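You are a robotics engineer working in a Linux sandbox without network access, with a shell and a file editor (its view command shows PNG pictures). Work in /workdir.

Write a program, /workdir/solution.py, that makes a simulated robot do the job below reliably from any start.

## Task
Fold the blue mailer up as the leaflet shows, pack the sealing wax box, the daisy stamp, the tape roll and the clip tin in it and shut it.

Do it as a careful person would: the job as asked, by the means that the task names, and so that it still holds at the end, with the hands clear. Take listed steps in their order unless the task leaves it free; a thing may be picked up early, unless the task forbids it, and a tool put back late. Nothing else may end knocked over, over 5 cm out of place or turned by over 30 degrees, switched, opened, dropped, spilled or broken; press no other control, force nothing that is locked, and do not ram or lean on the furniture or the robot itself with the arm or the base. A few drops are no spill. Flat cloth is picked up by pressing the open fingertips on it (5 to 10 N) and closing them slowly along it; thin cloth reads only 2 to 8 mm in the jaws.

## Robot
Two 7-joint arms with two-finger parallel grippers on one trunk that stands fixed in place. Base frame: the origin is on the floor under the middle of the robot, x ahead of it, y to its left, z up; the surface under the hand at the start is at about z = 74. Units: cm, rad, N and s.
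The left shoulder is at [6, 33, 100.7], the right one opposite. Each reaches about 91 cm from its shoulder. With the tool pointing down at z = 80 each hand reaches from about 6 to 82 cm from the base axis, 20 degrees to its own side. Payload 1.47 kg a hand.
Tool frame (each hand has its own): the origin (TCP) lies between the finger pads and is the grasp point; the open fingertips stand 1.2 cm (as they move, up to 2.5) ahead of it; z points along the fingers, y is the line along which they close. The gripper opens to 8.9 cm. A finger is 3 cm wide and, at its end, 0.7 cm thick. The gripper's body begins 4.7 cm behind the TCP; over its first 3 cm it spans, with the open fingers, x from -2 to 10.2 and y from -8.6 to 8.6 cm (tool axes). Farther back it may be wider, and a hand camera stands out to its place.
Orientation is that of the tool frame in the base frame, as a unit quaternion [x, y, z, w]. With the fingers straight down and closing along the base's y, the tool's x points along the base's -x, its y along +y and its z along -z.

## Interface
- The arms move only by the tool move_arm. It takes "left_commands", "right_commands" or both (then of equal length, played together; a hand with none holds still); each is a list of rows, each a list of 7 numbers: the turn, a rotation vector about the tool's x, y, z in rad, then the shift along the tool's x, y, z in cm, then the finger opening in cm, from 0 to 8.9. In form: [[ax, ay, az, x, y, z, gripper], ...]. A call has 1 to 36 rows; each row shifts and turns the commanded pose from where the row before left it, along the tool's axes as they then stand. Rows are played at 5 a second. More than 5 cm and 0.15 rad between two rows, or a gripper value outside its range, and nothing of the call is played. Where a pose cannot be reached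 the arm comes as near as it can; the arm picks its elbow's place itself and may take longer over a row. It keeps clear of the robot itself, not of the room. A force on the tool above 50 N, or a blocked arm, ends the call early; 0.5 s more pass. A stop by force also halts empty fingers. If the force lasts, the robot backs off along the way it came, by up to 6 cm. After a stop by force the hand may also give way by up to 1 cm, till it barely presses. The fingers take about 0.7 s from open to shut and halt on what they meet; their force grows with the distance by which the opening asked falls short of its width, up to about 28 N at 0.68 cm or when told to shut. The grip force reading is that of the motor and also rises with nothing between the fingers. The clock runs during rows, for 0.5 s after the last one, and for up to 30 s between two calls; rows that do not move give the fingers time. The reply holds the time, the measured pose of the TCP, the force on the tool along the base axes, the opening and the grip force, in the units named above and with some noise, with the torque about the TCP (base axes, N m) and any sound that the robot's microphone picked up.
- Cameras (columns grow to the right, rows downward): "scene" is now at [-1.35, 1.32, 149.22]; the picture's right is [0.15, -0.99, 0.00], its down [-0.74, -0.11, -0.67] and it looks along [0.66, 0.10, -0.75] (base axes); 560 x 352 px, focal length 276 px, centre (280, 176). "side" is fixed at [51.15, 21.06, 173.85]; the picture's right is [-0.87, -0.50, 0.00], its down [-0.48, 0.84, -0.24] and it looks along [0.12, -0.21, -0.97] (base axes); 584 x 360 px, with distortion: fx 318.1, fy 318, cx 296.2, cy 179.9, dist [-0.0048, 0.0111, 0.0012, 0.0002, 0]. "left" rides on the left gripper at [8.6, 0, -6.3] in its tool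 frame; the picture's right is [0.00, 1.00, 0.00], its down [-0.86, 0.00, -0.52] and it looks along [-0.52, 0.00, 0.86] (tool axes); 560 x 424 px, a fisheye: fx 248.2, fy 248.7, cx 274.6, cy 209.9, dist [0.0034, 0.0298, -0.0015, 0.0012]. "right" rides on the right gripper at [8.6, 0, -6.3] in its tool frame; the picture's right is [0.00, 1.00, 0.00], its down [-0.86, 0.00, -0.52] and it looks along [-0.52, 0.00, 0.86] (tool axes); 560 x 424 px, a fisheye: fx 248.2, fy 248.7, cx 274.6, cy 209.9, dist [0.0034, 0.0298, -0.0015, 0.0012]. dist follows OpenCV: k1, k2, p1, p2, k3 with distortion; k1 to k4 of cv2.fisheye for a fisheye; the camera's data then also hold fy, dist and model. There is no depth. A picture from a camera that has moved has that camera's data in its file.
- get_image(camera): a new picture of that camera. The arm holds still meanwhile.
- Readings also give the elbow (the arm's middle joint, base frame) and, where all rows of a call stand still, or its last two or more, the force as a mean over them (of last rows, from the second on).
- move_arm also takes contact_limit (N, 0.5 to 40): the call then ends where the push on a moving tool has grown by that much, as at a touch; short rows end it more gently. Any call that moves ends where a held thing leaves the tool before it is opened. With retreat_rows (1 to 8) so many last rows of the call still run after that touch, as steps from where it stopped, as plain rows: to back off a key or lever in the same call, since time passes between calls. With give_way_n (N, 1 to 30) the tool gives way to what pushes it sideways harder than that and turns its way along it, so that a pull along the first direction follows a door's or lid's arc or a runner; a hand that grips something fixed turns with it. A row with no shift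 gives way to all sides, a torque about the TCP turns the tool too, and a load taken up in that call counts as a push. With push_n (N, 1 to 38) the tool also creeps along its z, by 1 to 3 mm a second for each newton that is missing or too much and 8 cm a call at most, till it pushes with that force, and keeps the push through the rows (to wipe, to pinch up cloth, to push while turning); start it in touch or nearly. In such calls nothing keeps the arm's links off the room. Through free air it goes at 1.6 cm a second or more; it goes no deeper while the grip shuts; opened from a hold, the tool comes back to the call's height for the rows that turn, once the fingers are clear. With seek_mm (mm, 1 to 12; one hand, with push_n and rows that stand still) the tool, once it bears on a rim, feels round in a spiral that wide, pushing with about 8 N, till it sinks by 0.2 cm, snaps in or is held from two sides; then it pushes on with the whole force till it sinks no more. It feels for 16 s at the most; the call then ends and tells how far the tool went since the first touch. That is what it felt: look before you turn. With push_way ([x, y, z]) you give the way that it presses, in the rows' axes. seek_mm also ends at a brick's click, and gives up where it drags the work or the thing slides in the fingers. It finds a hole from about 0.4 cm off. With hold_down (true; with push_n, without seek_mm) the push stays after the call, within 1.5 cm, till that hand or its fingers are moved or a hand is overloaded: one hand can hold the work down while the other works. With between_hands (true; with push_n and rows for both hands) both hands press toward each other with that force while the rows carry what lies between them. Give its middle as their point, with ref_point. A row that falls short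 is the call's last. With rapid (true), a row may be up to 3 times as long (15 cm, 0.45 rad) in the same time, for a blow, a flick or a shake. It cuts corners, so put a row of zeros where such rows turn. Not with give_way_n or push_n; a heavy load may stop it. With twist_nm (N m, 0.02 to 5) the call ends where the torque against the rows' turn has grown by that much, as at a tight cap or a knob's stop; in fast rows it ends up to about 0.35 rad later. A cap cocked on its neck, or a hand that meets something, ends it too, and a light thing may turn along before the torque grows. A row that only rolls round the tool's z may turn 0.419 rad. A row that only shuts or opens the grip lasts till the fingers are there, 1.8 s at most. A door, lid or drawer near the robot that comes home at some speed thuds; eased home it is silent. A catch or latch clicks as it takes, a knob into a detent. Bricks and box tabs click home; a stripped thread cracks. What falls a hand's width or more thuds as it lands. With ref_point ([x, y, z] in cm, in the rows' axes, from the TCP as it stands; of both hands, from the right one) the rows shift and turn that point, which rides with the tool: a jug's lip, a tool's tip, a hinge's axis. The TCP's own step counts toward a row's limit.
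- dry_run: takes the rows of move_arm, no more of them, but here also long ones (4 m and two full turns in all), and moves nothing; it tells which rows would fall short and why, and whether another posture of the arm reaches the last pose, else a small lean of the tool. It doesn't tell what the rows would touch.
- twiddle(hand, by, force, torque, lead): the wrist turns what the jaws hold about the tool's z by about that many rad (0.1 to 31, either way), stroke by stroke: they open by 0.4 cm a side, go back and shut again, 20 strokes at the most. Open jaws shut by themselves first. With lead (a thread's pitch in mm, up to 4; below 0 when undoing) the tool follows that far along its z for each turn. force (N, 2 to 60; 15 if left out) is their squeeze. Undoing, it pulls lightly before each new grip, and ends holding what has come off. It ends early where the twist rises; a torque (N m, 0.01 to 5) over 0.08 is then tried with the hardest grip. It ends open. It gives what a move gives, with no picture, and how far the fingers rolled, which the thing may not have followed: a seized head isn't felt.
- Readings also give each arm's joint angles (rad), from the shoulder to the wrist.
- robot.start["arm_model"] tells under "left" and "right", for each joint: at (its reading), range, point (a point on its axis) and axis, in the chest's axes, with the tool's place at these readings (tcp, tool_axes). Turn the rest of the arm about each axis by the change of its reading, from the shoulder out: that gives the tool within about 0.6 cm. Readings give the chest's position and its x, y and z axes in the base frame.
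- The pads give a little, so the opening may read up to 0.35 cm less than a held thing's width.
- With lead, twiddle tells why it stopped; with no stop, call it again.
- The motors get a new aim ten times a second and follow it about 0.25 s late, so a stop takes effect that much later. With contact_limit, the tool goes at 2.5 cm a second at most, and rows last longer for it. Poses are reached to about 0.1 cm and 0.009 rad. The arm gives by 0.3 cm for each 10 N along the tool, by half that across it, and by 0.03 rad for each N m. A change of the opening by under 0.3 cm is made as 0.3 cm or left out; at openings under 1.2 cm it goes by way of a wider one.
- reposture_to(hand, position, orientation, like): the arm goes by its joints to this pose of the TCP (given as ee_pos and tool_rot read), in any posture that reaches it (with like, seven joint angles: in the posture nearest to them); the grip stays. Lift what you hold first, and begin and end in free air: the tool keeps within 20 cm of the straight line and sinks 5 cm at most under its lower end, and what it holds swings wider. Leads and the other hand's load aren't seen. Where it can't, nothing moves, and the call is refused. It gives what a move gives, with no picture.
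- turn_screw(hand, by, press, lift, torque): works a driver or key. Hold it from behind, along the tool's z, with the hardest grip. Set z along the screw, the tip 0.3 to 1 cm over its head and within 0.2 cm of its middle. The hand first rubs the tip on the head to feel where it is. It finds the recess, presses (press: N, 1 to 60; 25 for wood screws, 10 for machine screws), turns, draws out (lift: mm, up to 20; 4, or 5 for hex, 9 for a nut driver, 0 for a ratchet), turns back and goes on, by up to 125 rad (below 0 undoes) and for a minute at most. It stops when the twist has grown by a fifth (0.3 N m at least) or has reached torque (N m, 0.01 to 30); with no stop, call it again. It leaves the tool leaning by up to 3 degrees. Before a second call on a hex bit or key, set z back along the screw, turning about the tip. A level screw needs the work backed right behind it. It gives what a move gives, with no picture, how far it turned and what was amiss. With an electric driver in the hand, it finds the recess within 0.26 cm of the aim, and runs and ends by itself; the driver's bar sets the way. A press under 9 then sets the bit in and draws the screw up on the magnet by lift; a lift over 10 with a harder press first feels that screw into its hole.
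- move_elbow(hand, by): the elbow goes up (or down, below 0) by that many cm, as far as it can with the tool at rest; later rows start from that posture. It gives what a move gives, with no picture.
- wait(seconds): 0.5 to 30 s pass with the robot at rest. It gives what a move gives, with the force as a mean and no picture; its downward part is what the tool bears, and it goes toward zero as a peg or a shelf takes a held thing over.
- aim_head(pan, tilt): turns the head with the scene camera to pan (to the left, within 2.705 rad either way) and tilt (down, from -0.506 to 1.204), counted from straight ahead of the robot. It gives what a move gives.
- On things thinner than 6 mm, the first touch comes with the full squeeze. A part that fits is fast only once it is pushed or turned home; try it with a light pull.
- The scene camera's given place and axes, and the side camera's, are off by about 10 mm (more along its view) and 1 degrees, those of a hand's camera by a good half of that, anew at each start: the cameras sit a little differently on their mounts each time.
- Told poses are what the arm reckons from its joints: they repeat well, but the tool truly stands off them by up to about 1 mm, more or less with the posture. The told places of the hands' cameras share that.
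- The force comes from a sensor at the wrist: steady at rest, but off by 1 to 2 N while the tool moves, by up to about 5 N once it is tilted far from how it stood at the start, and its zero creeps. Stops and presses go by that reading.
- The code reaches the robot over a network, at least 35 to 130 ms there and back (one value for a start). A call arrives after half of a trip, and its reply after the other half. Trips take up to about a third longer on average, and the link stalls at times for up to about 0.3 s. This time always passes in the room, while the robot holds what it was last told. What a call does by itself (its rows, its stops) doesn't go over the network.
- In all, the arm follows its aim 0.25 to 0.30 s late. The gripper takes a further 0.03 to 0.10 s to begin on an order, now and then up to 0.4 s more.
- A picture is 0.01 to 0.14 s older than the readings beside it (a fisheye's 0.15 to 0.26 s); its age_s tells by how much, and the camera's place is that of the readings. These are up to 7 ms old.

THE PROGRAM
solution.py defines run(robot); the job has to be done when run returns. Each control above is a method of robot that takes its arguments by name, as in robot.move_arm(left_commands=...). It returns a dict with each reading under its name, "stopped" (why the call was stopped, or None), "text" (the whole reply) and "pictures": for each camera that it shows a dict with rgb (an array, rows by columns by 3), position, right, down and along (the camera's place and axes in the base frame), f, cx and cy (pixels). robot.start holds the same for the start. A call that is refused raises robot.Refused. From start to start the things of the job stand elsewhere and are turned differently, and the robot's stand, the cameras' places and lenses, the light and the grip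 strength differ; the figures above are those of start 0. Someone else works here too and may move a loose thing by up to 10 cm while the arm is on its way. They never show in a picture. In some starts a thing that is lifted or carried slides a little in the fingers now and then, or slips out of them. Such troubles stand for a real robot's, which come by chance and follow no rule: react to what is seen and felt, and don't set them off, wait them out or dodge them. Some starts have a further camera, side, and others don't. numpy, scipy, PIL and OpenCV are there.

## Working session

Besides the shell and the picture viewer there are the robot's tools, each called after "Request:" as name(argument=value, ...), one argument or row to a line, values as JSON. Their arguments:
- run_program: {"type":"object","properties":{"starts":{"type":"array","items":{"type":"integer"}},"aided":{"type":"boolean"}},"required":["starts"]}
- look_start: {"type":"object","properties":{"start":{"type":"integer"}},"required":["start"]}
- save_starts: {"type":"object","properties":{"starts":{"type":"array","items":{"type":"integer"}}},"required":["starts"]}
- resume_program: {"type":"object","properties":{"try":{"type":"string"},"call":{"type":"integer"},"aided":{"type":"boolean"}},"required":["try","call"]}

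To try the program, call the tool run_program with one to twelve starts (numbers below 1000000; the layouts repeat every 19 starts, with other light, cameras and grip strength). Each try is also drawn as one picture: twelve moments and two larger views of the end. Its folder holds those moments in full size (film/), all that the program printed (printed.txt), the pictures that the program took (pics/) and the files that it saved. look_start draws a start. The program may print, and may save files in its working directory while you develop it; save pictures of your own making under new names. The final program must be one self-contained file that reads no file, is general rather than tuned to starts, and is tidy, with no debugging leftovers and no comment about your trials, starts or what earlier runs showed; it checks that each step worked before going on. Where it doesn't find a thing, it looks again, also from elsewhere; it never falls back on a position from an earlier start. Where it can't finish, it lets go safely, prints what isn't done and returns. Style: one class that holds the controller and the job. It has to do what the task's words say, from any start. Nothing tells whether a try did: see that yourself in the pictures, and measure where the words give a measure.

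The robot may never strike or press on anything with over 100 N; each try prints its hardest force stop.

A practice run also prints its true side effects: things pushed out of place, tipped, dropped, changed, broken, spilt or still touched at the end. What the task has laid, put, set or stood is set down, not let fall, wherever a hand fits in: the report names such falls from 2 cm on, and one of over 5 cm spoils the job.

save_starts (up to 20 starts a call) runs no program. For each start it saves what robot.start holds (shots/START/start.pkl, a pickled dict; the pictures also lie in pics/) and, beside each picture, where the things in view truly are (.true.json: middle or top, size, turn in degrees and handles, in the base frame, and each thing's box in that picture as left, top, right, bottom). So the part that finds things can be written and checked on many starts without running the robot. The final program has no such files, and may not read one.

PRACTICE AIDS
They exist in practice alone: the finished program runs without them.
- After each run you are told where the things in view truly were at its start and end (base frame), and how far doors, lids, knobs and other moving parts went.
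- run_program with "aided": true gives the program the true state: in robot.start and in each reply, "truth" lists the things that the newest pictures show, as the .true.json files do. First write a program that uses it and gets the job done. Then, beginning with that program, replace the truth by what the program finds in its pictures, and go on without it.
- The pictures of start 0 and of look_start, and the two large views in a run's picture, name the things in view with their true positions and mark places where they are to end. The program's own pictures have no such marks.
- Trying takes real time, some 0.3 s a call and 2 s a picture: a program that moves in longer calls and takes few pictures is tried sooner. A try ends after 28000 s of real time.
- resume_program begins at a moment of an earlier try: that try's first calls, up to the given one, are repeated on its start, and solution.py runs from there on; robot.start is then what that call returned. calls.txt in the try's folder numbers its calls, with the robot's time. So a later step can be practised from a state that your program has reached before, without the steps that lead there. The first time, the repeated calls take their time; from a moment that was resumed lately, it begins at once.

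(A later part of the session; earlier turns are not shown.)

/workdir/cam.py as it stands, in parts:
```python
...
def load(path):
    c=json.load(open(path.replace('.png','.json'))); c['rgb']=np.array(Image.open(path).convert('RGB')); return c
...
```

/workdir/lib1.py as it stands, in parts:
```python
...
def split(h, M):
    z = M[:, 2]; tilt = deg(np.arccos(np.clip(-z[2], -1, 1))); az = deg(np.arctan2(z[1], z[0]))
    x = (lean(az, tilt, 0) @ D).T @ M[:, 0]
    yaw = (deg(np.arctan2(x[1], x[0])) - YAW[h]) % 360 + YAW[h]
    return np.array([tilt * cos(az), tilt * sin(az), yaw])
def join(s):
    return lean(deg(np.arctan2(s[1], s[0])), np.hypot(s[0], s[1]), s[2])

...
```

View /workdir/tmp/a.png

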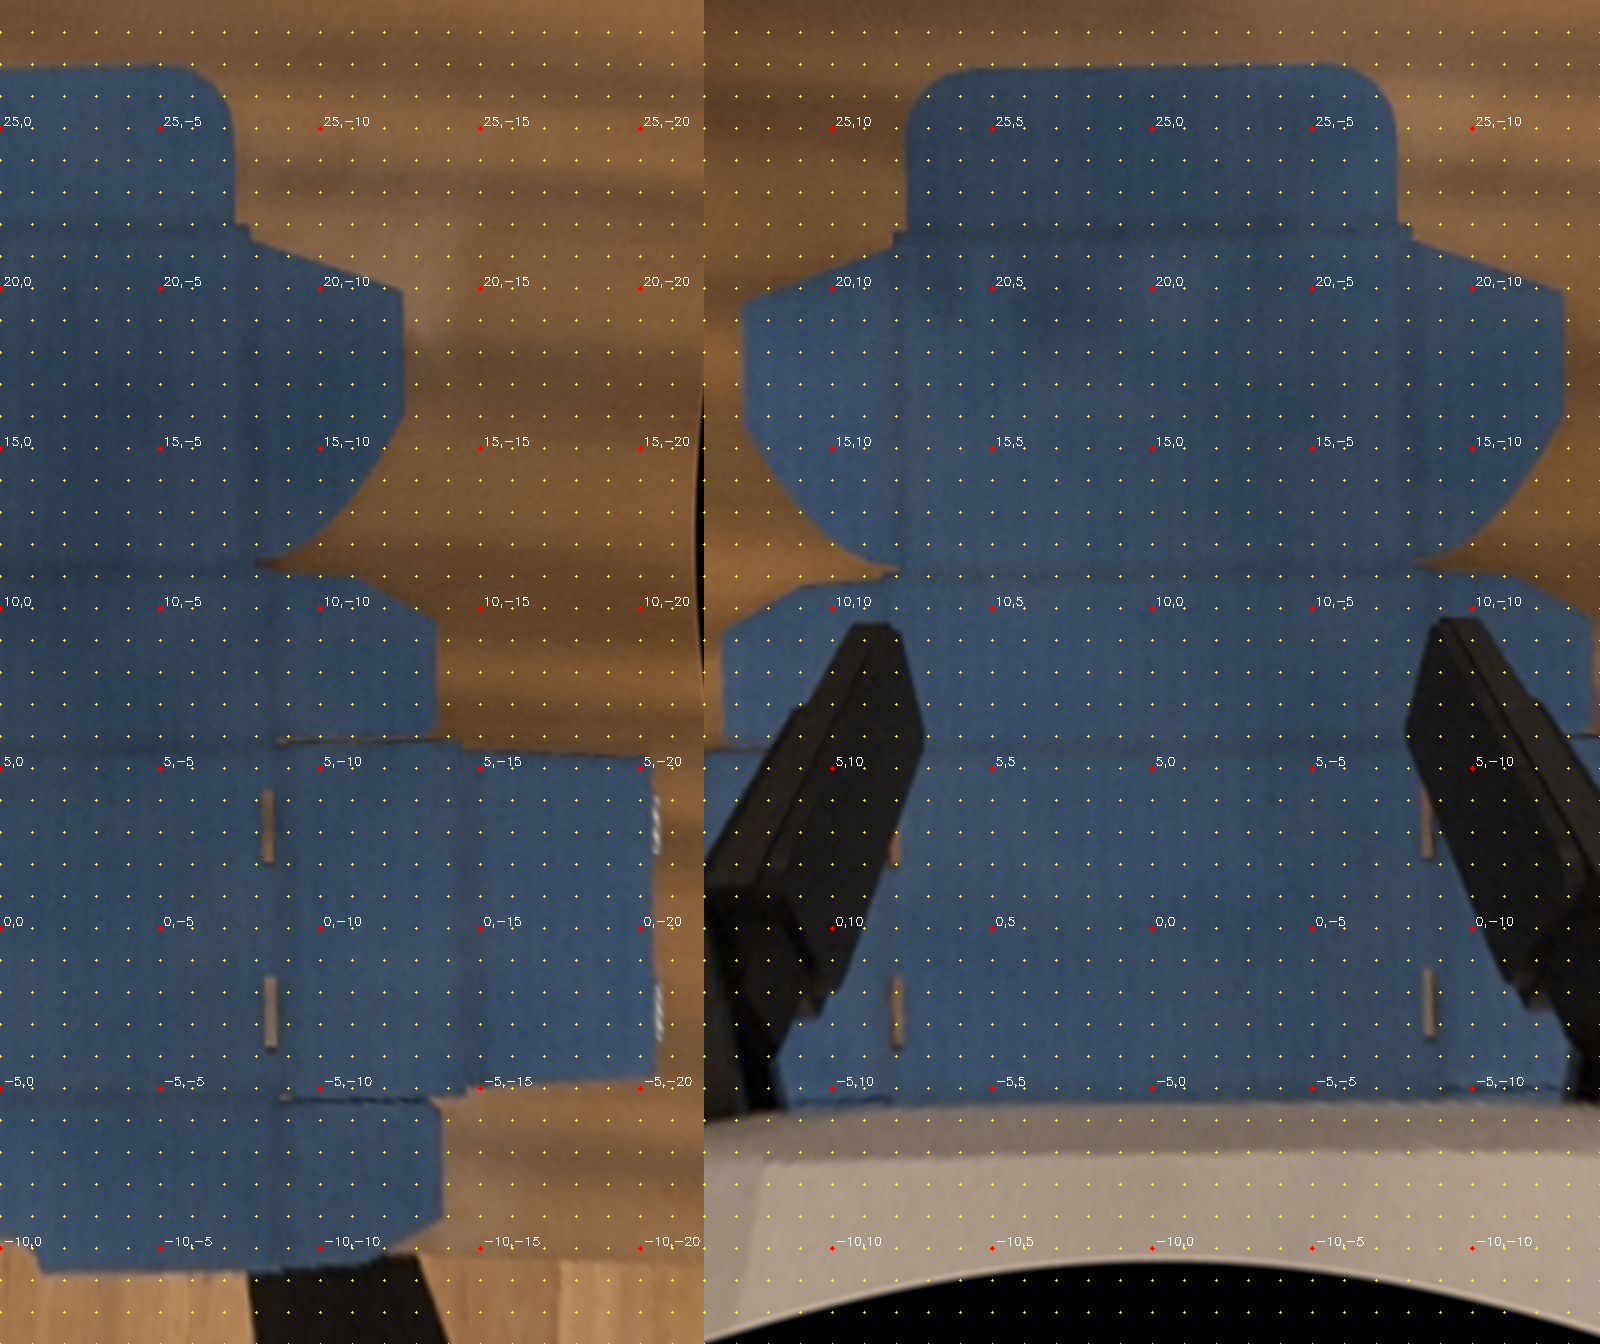

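```bash
cd /workdir && ls && cat lib1.py && cat exp.py
```

```text
cam.py
exp.py
kin.py
lib0.py
lib1.py
mont.py
pics
runs
shots
solution.py
start0
tmp
import numpy as np, cv2, time, pickle
from scipy.spatial.transform import Rotation as Rot
np.set_printoptions(precision=2, suppress=True, linewidth=200)
L, R = 'left', 'right'
LOG = open('log.txt', 'w')
def log(*a):
    print(*a, file=LOG, flush=True)
rad, deg = np.radians, np.degrees
sin = lambda a: np.sin(rad(a)); cos = lambda a: np.cos(rad(a))
Rx=lambda a: Rot.from_euler('x',a,degrees=True).as_matrix()
Ry=lambda a: Rot.from_euler('y',a,degrees=True).as_matrix()
Rz=lambda a: Rot.from_euler('z',a,degrees=True).as_matrix()
D = np.diag([1., -1., -1.])
def unit(v):
    v = np.asarray(v, float); return v / np.linalg.norm(v)
def tipz(g):
    return 1.2 - 4.204 + np.sqrt(5.5 ** 2 - (3.5465 - (8.89 - g) / 2) ** 2)
def lean(az, tilt, yaw=None):
    """tool points `tilt` from straight down toward azimuth az; yaw = heading of its x before leaning"""
    return Rz(az) @ Ry(-tilt) @ Rz((az if yaw is None else yaw) - az) @ D
YAW = {L: -225, R: -145}
def split(h, M):
    z = M[:, 2]; tilt = deg(np.arccos(np.clip(-z[2], -1, 1))); az = deg(np.arctan2(z[1], z[0]))
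    x = (lean(az, tilt, 0) @ D).T @ M[:, 0]
    yaw = (deg(np.arctan2(x[1], x[0])) - YAW[h]) % 360 + YAW[h]
    return np.array([tilt * cos(az), tilt * sin(az), yaw])
def join(s):
    return lean(deg(np.arctan2(s[1], s[0])), np.hypot(s[0], s[1]), s[2])

class Base:
    def __init__(self, robot):
        self.robot = robot; self.last = robot.start
        self.pose = {}; self.gap = {}; self.n = 0
        self.z = 74.0; self.T = {}
        for h in (L, R):
            self.sync(h); self.gap[h] = min(8.9, robot.start[h + '_finger_gap'])
        self.keep(robot.start)

    def keep(self, r):
        for t in r.get('truth', []) or []: self.T[t['name']] = t

    def sync(self, h):
        self.pose[h] = (np.array(self.last[h + '_ee_pos'], float), Rot.from_quat(self.last[h + '_tool_rot']).as_matrix())

    def call(self, name, **kw):
        self.n += 1
        r = getattr(self.robot, name)(**kw)
        if 'left_ee_pos' in r: self.last = r
        self.keep(r)
        return r

    def pic(self, cam):
        return self.call('get_image', camera=cam)

    def go(self, left=None, right=None, step=4.0, turn=0.14, **kw):
        W = {h: ([w] if isinstance(w, tuple) else list(w)) for h, w in ((L, left), (R, right)) if w is not None}
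        m = max(len(w) for w in W.values())
        for h in W: W[h] += [W[h][-1]] * (m - len(W[h]))
        cur = {h: self.pose[h] for h in W}; rows = {h: [] for h in W}
        for i in range(m):
            seg = {h: (cur[h][0], split(h, cur[h][1]), np.asarray(W[h][i][0], float), split(h, W[h][i][1])) for h in W}
            k = max(max(1, int(np.ceil(max(np.linalg.norm(q - p) / step, rad(np.linalg.norm(t - s)) / turn) - 1e-6))) for p, s, q, t in seg.values())
            for h, (p, s, q, t) in seg.items():
                for j in range(1, k + 1):
                    P, M = p + (q - p) * j / k, join(s + (t - s) * j / k)
                    p0, M0 = cur[h]
                    rows[h].append([float(v) for v in (*Rot.from_matrix(M0.T @ M).as_rotvec(), *(M0.T @ (P - p0)), W[h][i][2])])
                    cur[h] = (P, M)
        n = len(next(iter(rows.values())))
        for a in range(0, n, 36):
            r = self.call('move_arm', **{h + '_commands': rows[h][a:a + 36] for h in W}, **kw)
            if r['stopped'] or 'short' in r['text']: break
        extra = [l for l in r['text'].split('\n') if not l.startswith(('clock', 'left_', 'right_', 'chest', 'head pan', 'hardest', 'stops so', 'truth')) and 'joints allow' not in l]
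        if extra: log(f'#{self.n} !!', ' / '.join(extra)[:420])
        for h in W:
            self.gap[h] = W[h][-1][2]
            want = cur[h]; self.sync(h); got = self.pose[h]
            d = np.linalg.norm(want[0] - got[0]); a = Rot.from_matrix(want[1].T @ got[1]).magnitude()
            f = np.linalg.norm(r[h + '_wrist_force'])
            if r['stopped'] or 'short' in r['text'] or 'push_n' in kw or 'give_way_n' in kw or (f < 3 and (d > 0.45 or a > 0.04)):
                log(f'#{self.n} resync {h} {d:.2f} {a:.3f}', r[h + '_joint angles'])
            else:
                self.pose[h] = want
        return r

    def one(self, h, path, **kw):
        return self.go(**{h: path}, **kw)

    def setpose(self, xy, th):
        self.o = np.array([xy[0], xy[1], self.z]); self.th = th; self.B = Rz(th)

    def locate(self, cam='scene'):
        if cam: self.pic(cam)
        m = self.T['blue mailer']
        self.setpose(m['centre'], (m['yaw'] + 90 + 90) % 360 - 90)
        log(f'#{self.n} locate', self.o, self.th, 'tilt', m['tilt'], 'clock', self.last['clock'])

    def W(self, p, M, g, at=(0, 0, 0)):
        M = self.B @ M
        return (self.o + self.B @ np.asarray(p, float) - M @ (np.asarray(at, float) + [0, 0, tipz(g)]), M, g)

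    def here(self, h, d=(0, 0, 0), g=None):
        return (self.pose[h][0] + d, self.pose[h][1], self.gap[h] if g is None else g)

    def tip(self, h, at=(0, 0, 0)):
        M = Rot.from_quat(self.last[h + '_tool_rot']).as_matrix()
        p = np.array(self.last[h + '_ee_pos']) + M @ (np.asarray(at, float) + [0, 0, tipz(self.last[h + '_finger_gap'])])
        return self.B.T @ (p - self.o)

    def say(self, tag='', hands=(L, R), at=(0, 0, 0), joints=False):
        r = self.last
        s = ' '.join(f"{h[0].upper()} {self.tip(h, at)} F{self.B.T @ np.array(r[h + '_wrist_force'])}" + (f" g{r[h + '_finger_gap']} J{np.array(r[h + '_joint angles'])}" if joints else '') for h in hands)
        ang = ', '.join(f"{t['name'][12:]} {t['now']:.0f}" for t in r.get('truth', []) if 'now' in t and abs(t['now']) > 0.9)
        m = [t for t in r.get('truth', []) if t['name'] == 'blue mailer']
        ms = f"{self.B.T @ (np.array(m[0]['centre']) - self.o)} y{(m[0]['yaw'] + 90 - self.th + 180) % 360 - 180:.0f} t{m[0]['tilt']}" if m else ''
        log(f"#{self.n} {tag}: {s} | {ms} {ang} {r['stopped'] or ''}")

    def feel_edge(self):
        M = lean(0, 0, 150); 
        x0 = self.o[0] - 19
        self.go(right=[([x0, -12, 90], M, 0)])
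        M = lean(0, 0, 180)
        self.go(right=[([x0, -12, self.z - 1 + tipz(0)], M, 0)])
        r = self.go(right=[([x0 + 16, -12, self.z - 1 + tipz(0)], M, 0)], step=0.5, contact_limit=4)
        self.edge = r['right_ee_pos'][0] + 1.5
        log('edge', self.edge, r['right_wrist_force'], r['stopped'])
        self.go(right=[self.here(R, (-2, 0, 0)), self.here(R, (-2, -8, 18))])

    def slide(self, poses, at=(-1.5, -3)):
        """left hand presses on the base and takes it through poses (x, y, angle)"""
        M = lean(0, 0, 180); g = 8.9
        self.go(left=[self.W([*at, 20], M, g), self.W([*at, 0.8], M, g)])
        self.go(left=[self.W([*at, 0.0], M, g)] * 3, step=0.4)
        self.say('pressed', (L,), joints=True)
        path = []; a = np.array([*self.o[:2], self.th])
        for b in np.array(poses, float):
            k = int(np.ceil(max(np.linalg.norm((b - a)[:2]) / 1.5, abs(b - a)[2] / 5)))
            for j in range(1, k + 1):
                c = a + (b - a) * j / k; self.setpose(c[:2], c[2]); path.append(self.W([*at, -0.1], M, g))
            a = b
        self.go(left=path); self.say('slid', (L,), joints=True)
        self.go(left=[self.W([*at, 2], M, g), self.W([*at, 22], M, g)])

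    def drag(self, d, at=(0, 0)):
        """left hand presses on the base and shifts it by d (base axes)"""
        M = lean(0, 0, 180); g = 8.9
        self.go(left=[self.W([*at, 12], M, g), self.W([*at, 0.7], M, g)])
        self.go(left=[self.W([*at, -0.15], M, g)] * 2, step=0.4)
        self.go(left=[self.here(L, (*(np.array(d) * 1.12), 0))], step=0.7)
        self.go(left=[self.here(L, (0, 0, 2)), self.here(L, (0, 0, 14))])

def run(robot):
    b = Base(robot); b.locate(None)
    out = []
    for (u, v, z, yaw) in [(12, 0, 9, -90), (12, 0, 9, 0), (2, 2, 9, 0), (-3, 0, 9, -90), (-3, 8, 9, -180)]:
        M = lean(yaw, 25)
        b.go(left=b.W([u, v, z], M, 8.9))
        b.call('wait', seconds=0.5)
        r = b.pic('left')
    b.go(left=b.W([-20, 10, 25], lean(0, 0, -90), 8.9))
    b.pic('side'); b.pic('scene')
```

View /workdir/start0/pics/000_scene.png

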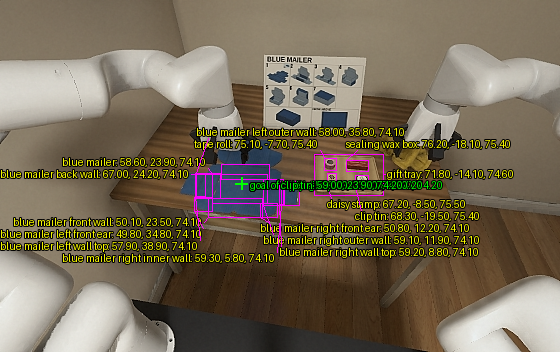

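View /workdir/start0/pics/000_side.png

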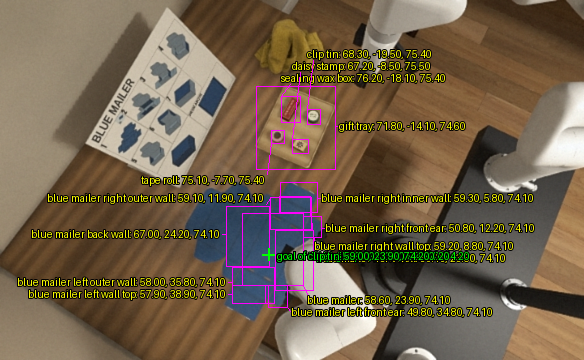

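```bash
cd /workdir
cat > model.py <<'E'
import numpy as np, cv2
from scipy.spatial.transform import Rotation as Rot
def tipz(g): return 1.2 - 4.204 + np.sqrt(5.5 ** 2 - (3.5465 - (8.89 - g) / 2) ** 2)
def rect(u0,u1,v0,v1): return [(u0,v0),(u1,v0),(u1,v1),(u0,v1)]
# name: parent, point on hinge, outward direction, outline
P = {'base': (None,(0,0),(1,0),rect(-5.6,5.6,-9.08,9.08)),
 'front': ('base',(-5.6,0),(-1,0),rect(-11.2,-5.6,-8.84,8.84)),
 'back': ('base',(5.6,0),(1,0),rect(5.6,11.2,-8.84,8.84)),
 'lid': ('back',(11.2,0),(1,0),rect(11.2,21.8,-8.0,8.0)),
 'tuck': ('lid',(21.8,0),(1,0),[(21.8,-7.65),(24.6,-7.65),(26.2,-7),(26.9,-5.4),(26.9,5.4),(26.2,7),(24.6,7.65),(21.8,7.65)])}
for s,n in ((1,'L'),(-1,'R')):
    for t,w,m in ((-1,'front','f'),(1,'back','b')):
        P['ear'+m+n]=(w,(0,s*8.84),(0,s),[(t*u,s*v) for u,v in [(5.8,8.84),(11,8.84),(11,11.2),(9.5,13.8),(5.8,13.8)]])
    P['outer'+n]=('base',(0,s*9.08),(0,s),rect(-5.55,5.55,s*9.08,s*14.78))
    P['top'+n]=('outer'+n,(0,s*14.78),(0,s),rect(-5.4,5.4,s*14.78,s*15.26))
    P['inner'+n]=('top'+n,(0,s*15.26),(0,s),[(-5.3,s*15.26),(5.3,s*15.26),(5,s*20.7),(-5,s*20.7)])
    P['wing'+n]=('lid',(0,s*7.9),(0,s),[(u,s*v) for u,v in [(11.35,7.9),(11.6,9),(12.3,10.1),(13.3,11.1),(14.6,12),(16,12.8),(19.75,12.8),(21.4,7.9)]])
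def frames(ang):
    F={}
    for n,(par,p,d,_) in P.items():
        if par is None: F[n]=np.eye(4); F[n][2,3]=0.09; continue
        M=Rot.from_rotvec(np.radians(ang.get(n,0))*np.cross([*d,0],[0,0,1])).as_matrix(); T=np.eye(4); T[:3,:3]=M; q=np.array([*p,0.]); T[:3,3]=q-M@q
        F[n]=F[par]@T
    return F
def box(lo,hi,d=0.35):
    ax=[np.linspace(a,b,max(2,int(abs(b-a)/d)+2)) for a,b in zip(lo,hi)]
    G=np.stack(np.meshgrid(*ax,indexing='ij'),-1); m=np.ones(G.shape[:3],bool); m[1:-1,1:-1,1:-1]=False
    return G[m]
def bar(a,b,r,d=0.35):
    a,b=np.array(a,float),np.array(b,float); B=box(-np.array(r),np.array(r),d)
    return np.concatenate([B+a+(b-a)*t for t in np.linspace(0,1,int(np.linalg.norm(b-a)/0.6)+2)])
_G={}
def gripper(g):
    if g in _G: return _G[g]
    t=tipz(g); o={}
    for s,n in ((1,'+'),(-1,'-')):
        o['pad'+n]=np.r_[box((-1.5,s*g/2,t-3.8),(1.5,s*(g/2+.55),t),.2),box((-1.5,s*(g/2+.55),t-4.3),(1.5,s*(g/2+1.1),t-1),.2)]
        o['link'+n]=np.r_[bar((0,s*(g/2+.7),t-4.5),(0,s*(g/2+2.4),t-5.9),(.8,.5,.5)),bar((0,s*(g/2+2.4),t-5.9),(0,s*(g/2+4.2),t-6.6),(.8,.5,.5)),bar((0,s*(g/2+3.6),t-6.6),(0,s*3.5,-8),(.8,.5,.5))]
    o['body']=np.r_[box((-2.7,-4.7,-8),(2.7,4.7,-4.7)),box((-3.3,-5.3,-14),(3.3,5.3,-8))]
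    o['box']=box((-6,-2,-14),(-3.4,2,-8))
    o['cam']=np.r_[box((7.7,-1.3,-9.5),(10.3,1.3,-6.3)),bar((3,0,-11.8),(9,0,-9),(.5,1,.5))]
    a,z=np.meshgrid(np.linspace(0,6.28,50),np.linspace(-28,-14,28)); o['wrist']=np.c_[4.2*np.cos(a.ravel()),4.2*np.sin(a.ravel()),z.ravel()]
    _G[g]=o; return o
def polydist(q,poly):
    poly=np.array(poly,float); a=poly; b=np.roll(poly,-1,0); e=b-a
    w=q[:,None]-a; t=np.clip((w*e).sum(-1)/(e*e).sum(-1),0,1); d=np.linalg.norm(w-t[...,None]*e,axis=-1).min(1)
    c=e[:,0]*w[...,1]-e[:,1]*w[...,0]; ins=(c>=0).all(1)|(c<=0).all(1)
    return np.where(ins,0,d)
def parts(tip,M,g,at=(0,0,0)):
    p=np.asarray(tip,float)-M@(np.asarray(at,float)+[0,0,tipz(g)])
    return {k:v@M.T+p for k,v in gripper(g).items()}
def check(ang,*tools,lim=1.0,skip=(),edge=-3.5):
    F=frames(ang); out=[]; PP=[parts(*t) for t in tools]
    for i,G in enumerate(PP):
        for k,pts in G.items():
            m=pts[:,0]>edge
            if m.any() and pts[m,2].min()<lim*0.5 and not k.startswith('pad'): out.append(f'{i}{k}/table {pts[m,2].min():.1f}')
            for n,T in F.items():
                if n in skip: continue
                q=(pts-T[:3,3])@T[:3,:3]; m=abs(q[:,2])<lim
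                if not m.any(): continue
                d=np.hypot(polydist(q[m,:2],P[n][3]),q[m,2]).min()
                if d<lim:
                    ins=polydist(q[:,:2],P[n][3])==0; z=q[ins,2]
                    if len(z) and z.min()<0<z.max():
                        pen=np.array([-polyedge(q[abs(q[:,2])<.2,:2],P[n][3]),min(-z.min(),z.max())]); out.append(f'{i}{k}/{n} X{abs(pen).min():.1f}')
                    else: out.append(f'{i}{k}/{n} {d:.1f}')
    if len(PP)==2:
        from scipy.spatial import cKDTree
        d=cKDTree(np.concatenate(list(PP[0].values()))).query(np.concatenate(list(PP[1].values()))[::3])[0].min()
        out.append(f'hands {d:.1f}')
    return ', '.join(out)
def polyedge(q,poly):
    if not len(q): return 0
    c=np.array(poly,np.float32); return max(0,max(cv2.pointPolygonTest(c,(float(a),float(b)),True) for a,b in q[::3]))
def draw(ang,*tools,s=7,size=300):
    F=frames(ang); ims=[]
    for A in (np.array([[0,-1,0],[-1,0,0.]]),np.array([[0,-1,0],[0,0,-1.]]),np.array([[1,0,0],[0,0,-1.]])):
        im=np.full((size,size,3),255,np.uint8); c=np.array([size/2,size*(.55 if A[1,2]==0 else .85)])
        for t,col in zip(tools,((60,60,200),(60,160,60))):
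            for k,pts in parts(*t).items():
                q=(pts@A.T*s+c).astype(int); q=q[((q>=0)&(q<size)).all(1)]; im[q[:,1],q[:,0]]=(0,0,0) if k.startswith('pad') else col
        for n,T in F.items():
            q=np.c_[np.array(P[n][3]),np.zeros(len(P[n][3]))]@T[:3,:3].T+T[:3,3]
            cv2.polylines(im,[(q@A.T*s+c).astype(np.int32)],True,(200,80,0),1,cv2.LINE_AA)
        ims.append(im)
    return np.hstack(ims)
rad, deg = np.radians, np.degrees
sin = lambda a: np.sin(rad(a)); cos = lambda a: np.cos(rad(a))
Rx=lambda a: Rot.from_euler('x',a,degrees=True).as_matrix()
Ry=lambda a: Rot.from_euler('y',a,degrees=True).as_matrix()
Rz=lambda a: Rot.from_euler('z',a,degrees=True).as_matrix()
D = np.diag([1., -1., -1.])
def lean(az, tilt, yaw=None):
    return Rz(az) @ Ry(-tilt) @ Rz((az if yaw is None else yaw) - az) @ D
E
cat > tmp/c1.py <<'E'
import sys; sys.path.insert(0,'/workdir')
from model import *
hold=((-2.5,3,0.18),lean(0,55,90),0,(0,0,0))
for az,tilt,dy in ((110,70,-90),(115,65,-90),(105,75,-90)):
  print(az,tilt,dy)
  for a,r in ((38,12),(50,11),(65,9),(80,7),(95,5.5),(115,5),(135,4.8),(150,4.8)):
    f=np.clip((a-90)/60,0,1)
    M=lean(az,tilt-(tilt-45)*f,az+dy)
    tip=(5.6+r*cos(a)+.15*sin(a),-6.8,r*sin(a)-.15*cos(a))
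    t=(tip,M,0,(-1.5*(1-f),0,0))
    print('  ',a,check({'back':a},t,hold,lim=0.6,skip=('base',)))
cv2.imwrite('/workdir/tmp/a.png',np.vstack([draw({'back':a},((5.6+r*cos(a),-6.8,r*sin(a)),lean(110,70,20),0,(-1.5,0,0)),hold) for a,r in((50,11),(115,5))]))
E
python3 tmp/c1.py
```

```text
110 70 -90
   38 0pad+/lid 0.1, 0pad+/wingR X0.1, 0link+/wingR 0.4, 0pad-/lid X0.8, 0pad-/wingR X1.0, 0link-/wingR X0.5, 1link-/front X0.3, 1body/front 0.3, hands 20.4
   50 0pad+/lid 0.2, 0pad+/wingR 0.2, 0pad-/lid X0.5, 0pad-/wingR X0.5, 0link-/wingR X0.6, 0body/wingR 0.3, 1link-/front X0.3, 1body/front 0.3, hands 18.7
   65 0pad+/lid 0.2, 0pad+/wingR 0.4, 0pad-/lid X0.2, 0pad-/wingR X0.1, 0link-/wingR X0.3, 0body/wingR X0.0, 1link-/front X0.3, 1body/front 0.3, hands 16.1
   80 0pad+/lid 0.2, 0pad+/wingR 0.5, 0pad-/lid 0.0, 0pad-/wingR 0.3, 0body/wingR X0.4, 1link-/front X0.3, 1body/front 0.3, hands 13.7
   95 0pad+/back 0.0, 0pad+/lid 0.1, 0pad+/wingR 0.4, 0pad-/back 0.0, 0pad-/lid X0.0, 0pad-/wingR 0.4, 1link-/front X0.3, 1body/front 0.3, hands 12.1
   115 0pad+/back X0.5, 0pad+/lid 0.1, 0pad+/earbR 0.1, 0pad+/wingR 0.3, 0pad-/back X0.4, 0pad-/lid X0.3, 0pad-/wingR 0.2, 1link-/front X0.3, 1body/front 0.3, hands 10.6
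   135 0pad+/back X0.9, 0pad+/lid X0.0, 0pad+/earbR X0.2, 0pad+/wingR 0.0, 0pad-/back X0.7, 0pad-/lid X0.4, 0pad-/wingR 0.0, 1link-/front X0.3, 1body/front 0.3, hands 9.5
   150 0pad+/back X0.8, 0pad+/lid X0.2, 0pad+/earbR 0.0, 0pad+/wingR X0.2, 0pad-/back X0.4, 0pad-/lid X0.6, 0pad-/wingR 0.1, 1link+/lid X1.3, 1link+/tuck X0.1, 1link-/front X0.3, 1body/front 0.3, 1body/lid X1.5, 1body/tuck X2.5, hands 8.9
115 65 -90
   38 0pad+/lid 0.1, 0pad+/wingR X0.1, 0link+/wingR 0.3, 0pad-/lid X0.9, 0pad-/tuck 0.5, 0pad-/wingR X1.1, 0link-/wingR X0.4, 1link-/front X0.3, 1body/front 0.3, hands 20.4
   50 0pad+/lid 0.2, 0pad+/wingR 0.2, 0pad-/lid X0.6, 0pad-/wingR X0.5, 0link-/wingR X0.7, 0body/wingR 0.4, 1link-/front X0.3, 1body/front 0.3, hands 18.8
   65 0pad+/lid 0.2, 0pad+/wingR 0.4, 0pad-/lid X0.2, 0pad-/wingR X0.1, 0link-/wingR X0.3, 0body/wingR X0.3, 1link-/front X0.3, 1body/front 0.3, hands 16.1
   80 0pad+/lid 0.2, 0pad+/wingR 0.5, 0pad-/lid X0.0, 0pad-/wingR 0.3, 0body/wingR X0.3, 1link-/front X0.3, 1body/front 0.3, hands 13.8
   95 0pad+/back 0.0, 0pad+/lid 0.1, 0pad+/wingR 0.5, 0pad-/back 0.0, 0pad-/lid X0.0, 0pad-/wingR 0.5, 1link-/front X0.3, 1body/front 0.3, hands 12.0
   115 0pad+/back X0.5, 0pad+/lid 0.2, 0pad+/earbR 0.3, 0pad+/wingR 0.3, 0pad-/back X0.4, 0pad-/lid X0.2, 0pad-/wingR 0.3, 1link-/front X0.3, 1body/front 0.3, hands 10.6
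   135 0pad+/back X0.8, 0pad+/lid X0.0, 0pad+/earbR X0.1, 0pad+/wingR 0.1, 0pad-/back X0.6, 0pad-/lid X0.4, 0pad-/wingR 0.1, 1link-/front X0.3, 1body/front 0.3, hands 9.6
   150 0pad+/back X0.9, 0pad+/lid X0.1, 0pad+/earbR X0.1, 0pad+/wingR X0.2, 0pad-/back X0.4, 0pad-/lid X0.6, 0pad-/wingR 0.0, 1link+/lid X1.3, 1link+/tuck X0.1, 1link-/front X0.3, 1body/front 0.3, 1body/lid X1.5, 1body/tuck X2.5, hands 9.0
105 75 -90
   38 0pad+/lid 0.2, 0pad+/wingR 0.0, 0link+/wingR 0.5, 0pad-/lid X0.7, 0pad-/wingR X0.9, 0link-/wingR X0.8, 1link-/front X0.3, 1body/front 0.3, hands 20.3
   50 0pad+/lid 0.2, 0pad+/wingR 0.2, 0pad-/lid X0.5, 0pad-/wingR X0.5, 0link-/wingR X0.6, 0body/wingR 0.4, 1link-/front X0.3, 1body/front 0.3, hands 18.7
   65 0pad+/lid 0.2, 0pad+/wingR 0.3, 0pad-/lid X0.2, 0pad-/wingR X0.1, 0link-/wingR X0.3, 0body/wingR X0.0, 1link-/front X0.3, 1body/front 0.3, hands 16.0
   80 0pad+/lid 0.2, 0pad+/wingR 0.4, 0pad-/lid 0.0, 0pad-/wingR 0.2, 0body/wingR X0.4, 1link-/front X0.3, 1body/front 0.3, hands 13.7
   95 0pad+/back 0.0, 0pad+/lid 0.1, 0pad+/earbR 0.5, 0pad+/wingR 0.3, 0pad-/back 0.0, 0pad-/lid 0.0, 0pad-/wingR 0.3, 1link-/front X0.3, 1body/front 0.3, hands 12.0
   115 0pad+/back X0.6, 0pad+/lid 0.1, 0pad+/earbR X0.0, 0pad+/wingR 0.2, 0pad-/back X0.4, 0pad-/lid X0.3, 0pad-/earbR 0.6, 0pad-/wingR 0.1, 1link-/front X0.3, 1body/front 0.3, hands 10.5
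   135 0pad+/back X0.9, 0pad+/lid X0.1, 0pad+/earbR X0.2, 0pad+/wingR 0.0, 0pad-/back X0.7, 0pad-/lid X0.5, 0pad-/wingR 0.0, 1link-/front X0.3, 1body/front 0.3, hands 9.4
   150 0pad+/back X0.8, 0pad+/lid X0.3, 0pad+/earbR 0.1, 0pad+/wingR X0.2, 0pad-/back X0.4, 0pad-/lid X0.7, 0pad-/wingR 0.1, 1link+/lid X1.3, 1link+/tuck X0.1, 1link-/front X0.3, 1body/front 0.3, 1body/lid X1.5, 1body/tuck X2.5, hands 8.8
```

```bash
cd /workdir && python3 - <<'E'
import json,glob
for s in range(19):
    f=sorted(glob.glob(f'shots/{s}/**/*.true.json',recursive=True))
    T={}
    for g in f:
        for t in json.load(open(g))['things']: T[t['name']]=t
    m=T['blue mailer']; tr=T.get('gift tray',{})
    print(s,[round(x,1) for x in m['centre'][:2]],round((m['yaw']+90+180)%360-180), 'tray',[round(x) for x in tr.get('centre',[0,0])[:2]],tr.get('yaw'),[g.split('_')[-1][:-10] for g in f])
print(m)
E
cat mont.py cam.py; nproc
```

```text
0 [58.6, 23.9] 2 tray [72, -14] -174.0 ['left', 'right', 'scene', 'side']
1 [59.1, 21.2] 21 tray [63, -16] -163.0 ['left', 'right', 'scene', 'side']
2 [61.6, 19.2] 16 tray [0, 0] None ['left', 'right', 'scene', 'side']
3 [63.6, 20.4] 9 tray [68, -13] -90.0 ['left', 'right', 'scene', 'side']
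4 [60.9, 26.5] 33 tray [0, 0] None ['left', 'right', 'scene', 'side']
5 [62.6, 28.7] 3 tray [69, -12] -7.0 ['left', 'right', 'scene', 'side']
6 [58.5, 24.5] 18 tray [64, -18] 0.0 ['left', 'right', 'scene', 'side']
7 [60.6, 13.0] 15 tray [66, -26] -75.0 ['left', 'right', 'scene', 'side']
8 [61.8, 27.5] -5 tray [0, 0] None ['left', 'right', 'scene', 'side']
9 [61.1, 18.6] -3 tray [0, 0] None ['left', 'right', 'scene', 'side']
10 [63.9, 24.8] -3 tray [64, -10] -90.0 ['left', 'right', 'scene', 'side']
11 [59.6, 23.1] 1 tray [0, 0] None ['left', 'right', 'scene', 'side']
12 [59.0, 17.5] 18 tray [61, -16] 82.0 ['left', 'right', 'scene', 'side']
13 [61.1, 18.7] 15 tray [0, 0] None ['left', 'right', 'scene', 'side']
14 [63.0, 30.3] -11 tray [0, 0] None ['left', 'right', 'scene', 'side']
15 [62.1, 28.7] 10 tray [72, -11] -110.0 ['left', 'right', 'scene', 'side']
16 [59.2, 17.1] 18 tray [67, -16] -86.0 ['left', 'right', 'scene', 'side']
17 [60.5, 23.2] 30 tray [62, -13] -168.0 ['left', 'right', 'scene', 'side']
18 [62.0, 23.6] -3 tray [64, -8] 77.0 ['left', 'right', 'scene', 'side']
{'name': 'blue mailer', 'centre': [62.0, 23.6, 74.1], 'size': [18.1, 11.2, 0.2], 'yaw': -93.0, 'tilt': 0, 'foot_top_z': [74.0, 74.2], 'box': [230, 184, 300, 232]}
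import sys,glob,os
from PIL import Image, ImageDraw
def latest(): return sorted(glob.glob('/workdir/runs/*'),key=lambda p:int(os.path.basename(p).split('_')[0]))[-1]
if __name__=='__main__':
    a=sys.argv[1:]
    run=latest()
    if a and a[0].startswith('r='): run=sorted(glob.glob(f'/workdir/runs/{int(a[0][2:]):03d}_*'))[0]; a=a[1:]
    fs=sorted(f for f in glob.glob(run+'/pics/*.png') if not os.path.basename(f).startswith('000'))
    if a: fs=[f for f in fs if any(k in os.path.basename(f) for k in a)]
    fs=fs[-9:]
    n=len(fs); cols=3 if n>4 else 2
    W,H=560,424
    M=Image.new('RGB',(W*cols,H*((n+cols-1)//cols)))
    for i,f in enumerate(fs):
        im=Image.open(f).convert('RGB')
        if 'left' in f or 'right' in f: im=im.rotate(180)
        im=im.point(lambda v:int(255*(v/255)**0.8))
        ImageDraw.Draw(im).text((5,5),os.path.basename(f),fill=(255,255,0)); M.paste(im,((i%cols)*W,(i//cols)*H))
    M.save('/workdir/tmp/a.png'); print(run,[os.path.basename(f) for f in fs])
import numpy as np, cv2, json
from PIL import Image
def load(path):
    c=json.load(open(path.replace('.png','.json'))); c['rgb']=np.array(Image.open(path).convert('RGB')); return c
def project(c,P):
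    P=np.asarray(P,float); d=P-np.array(c['position'])
    x,y,z=d@np.array(c['right']),d@np.array(c['down']),d@np.array(c['along'])
    f=c['f'];fy=c.get('fy',f)
    if c.get('model')=='fisheye':
        r=np.hypot(x,y)+1e-9; t=np.arctan2(r,z); k=c['dist']; t2=t*t
        td=t*(1+t2*(k[0]+t2*(k[1]+t2*(k[2]+t2*k[3])))); u=x/r*td; v=y/r*td
    else:
        u=x/z; v=y/z
        if 'dist' in c:
            k1,k2,p1,p2,k3=c['dist']; r2=u*u+v*v; s=1+r2*(k1+r2*(k2+r2*k3))
            u,v=u*s+2*p1*u*v+p2*(r2+2*u*u), v*s+p1*(r2+2*v*v)+2*p2*u*v
    return np.stack([c['cx']+f*u,c['cy']+fy*v],-1)
def rectify(c,o,yaw,xr,yr,z,res=20):
    xs=np.arange(xr[1],xr[0],-1/res); ys=np.arange(yr[1],yr[0],-1/res)
    X,Y=np.meshgrid(xs,ys,indexing='ij'); ca,sa=np.cos(yaw),np.sin(yaw)
    P=np.stack([o[0]+ca*X-sa*Y,o[1]+sa*X+ca*Y,np.full_like(X,z)],-1)
    uv=project(c,P).astype(np.float32)
    return cv2.remap(c['rgb'],uv[...,0],uv[...,1],cv2.INTER_CUBIC)
2
```

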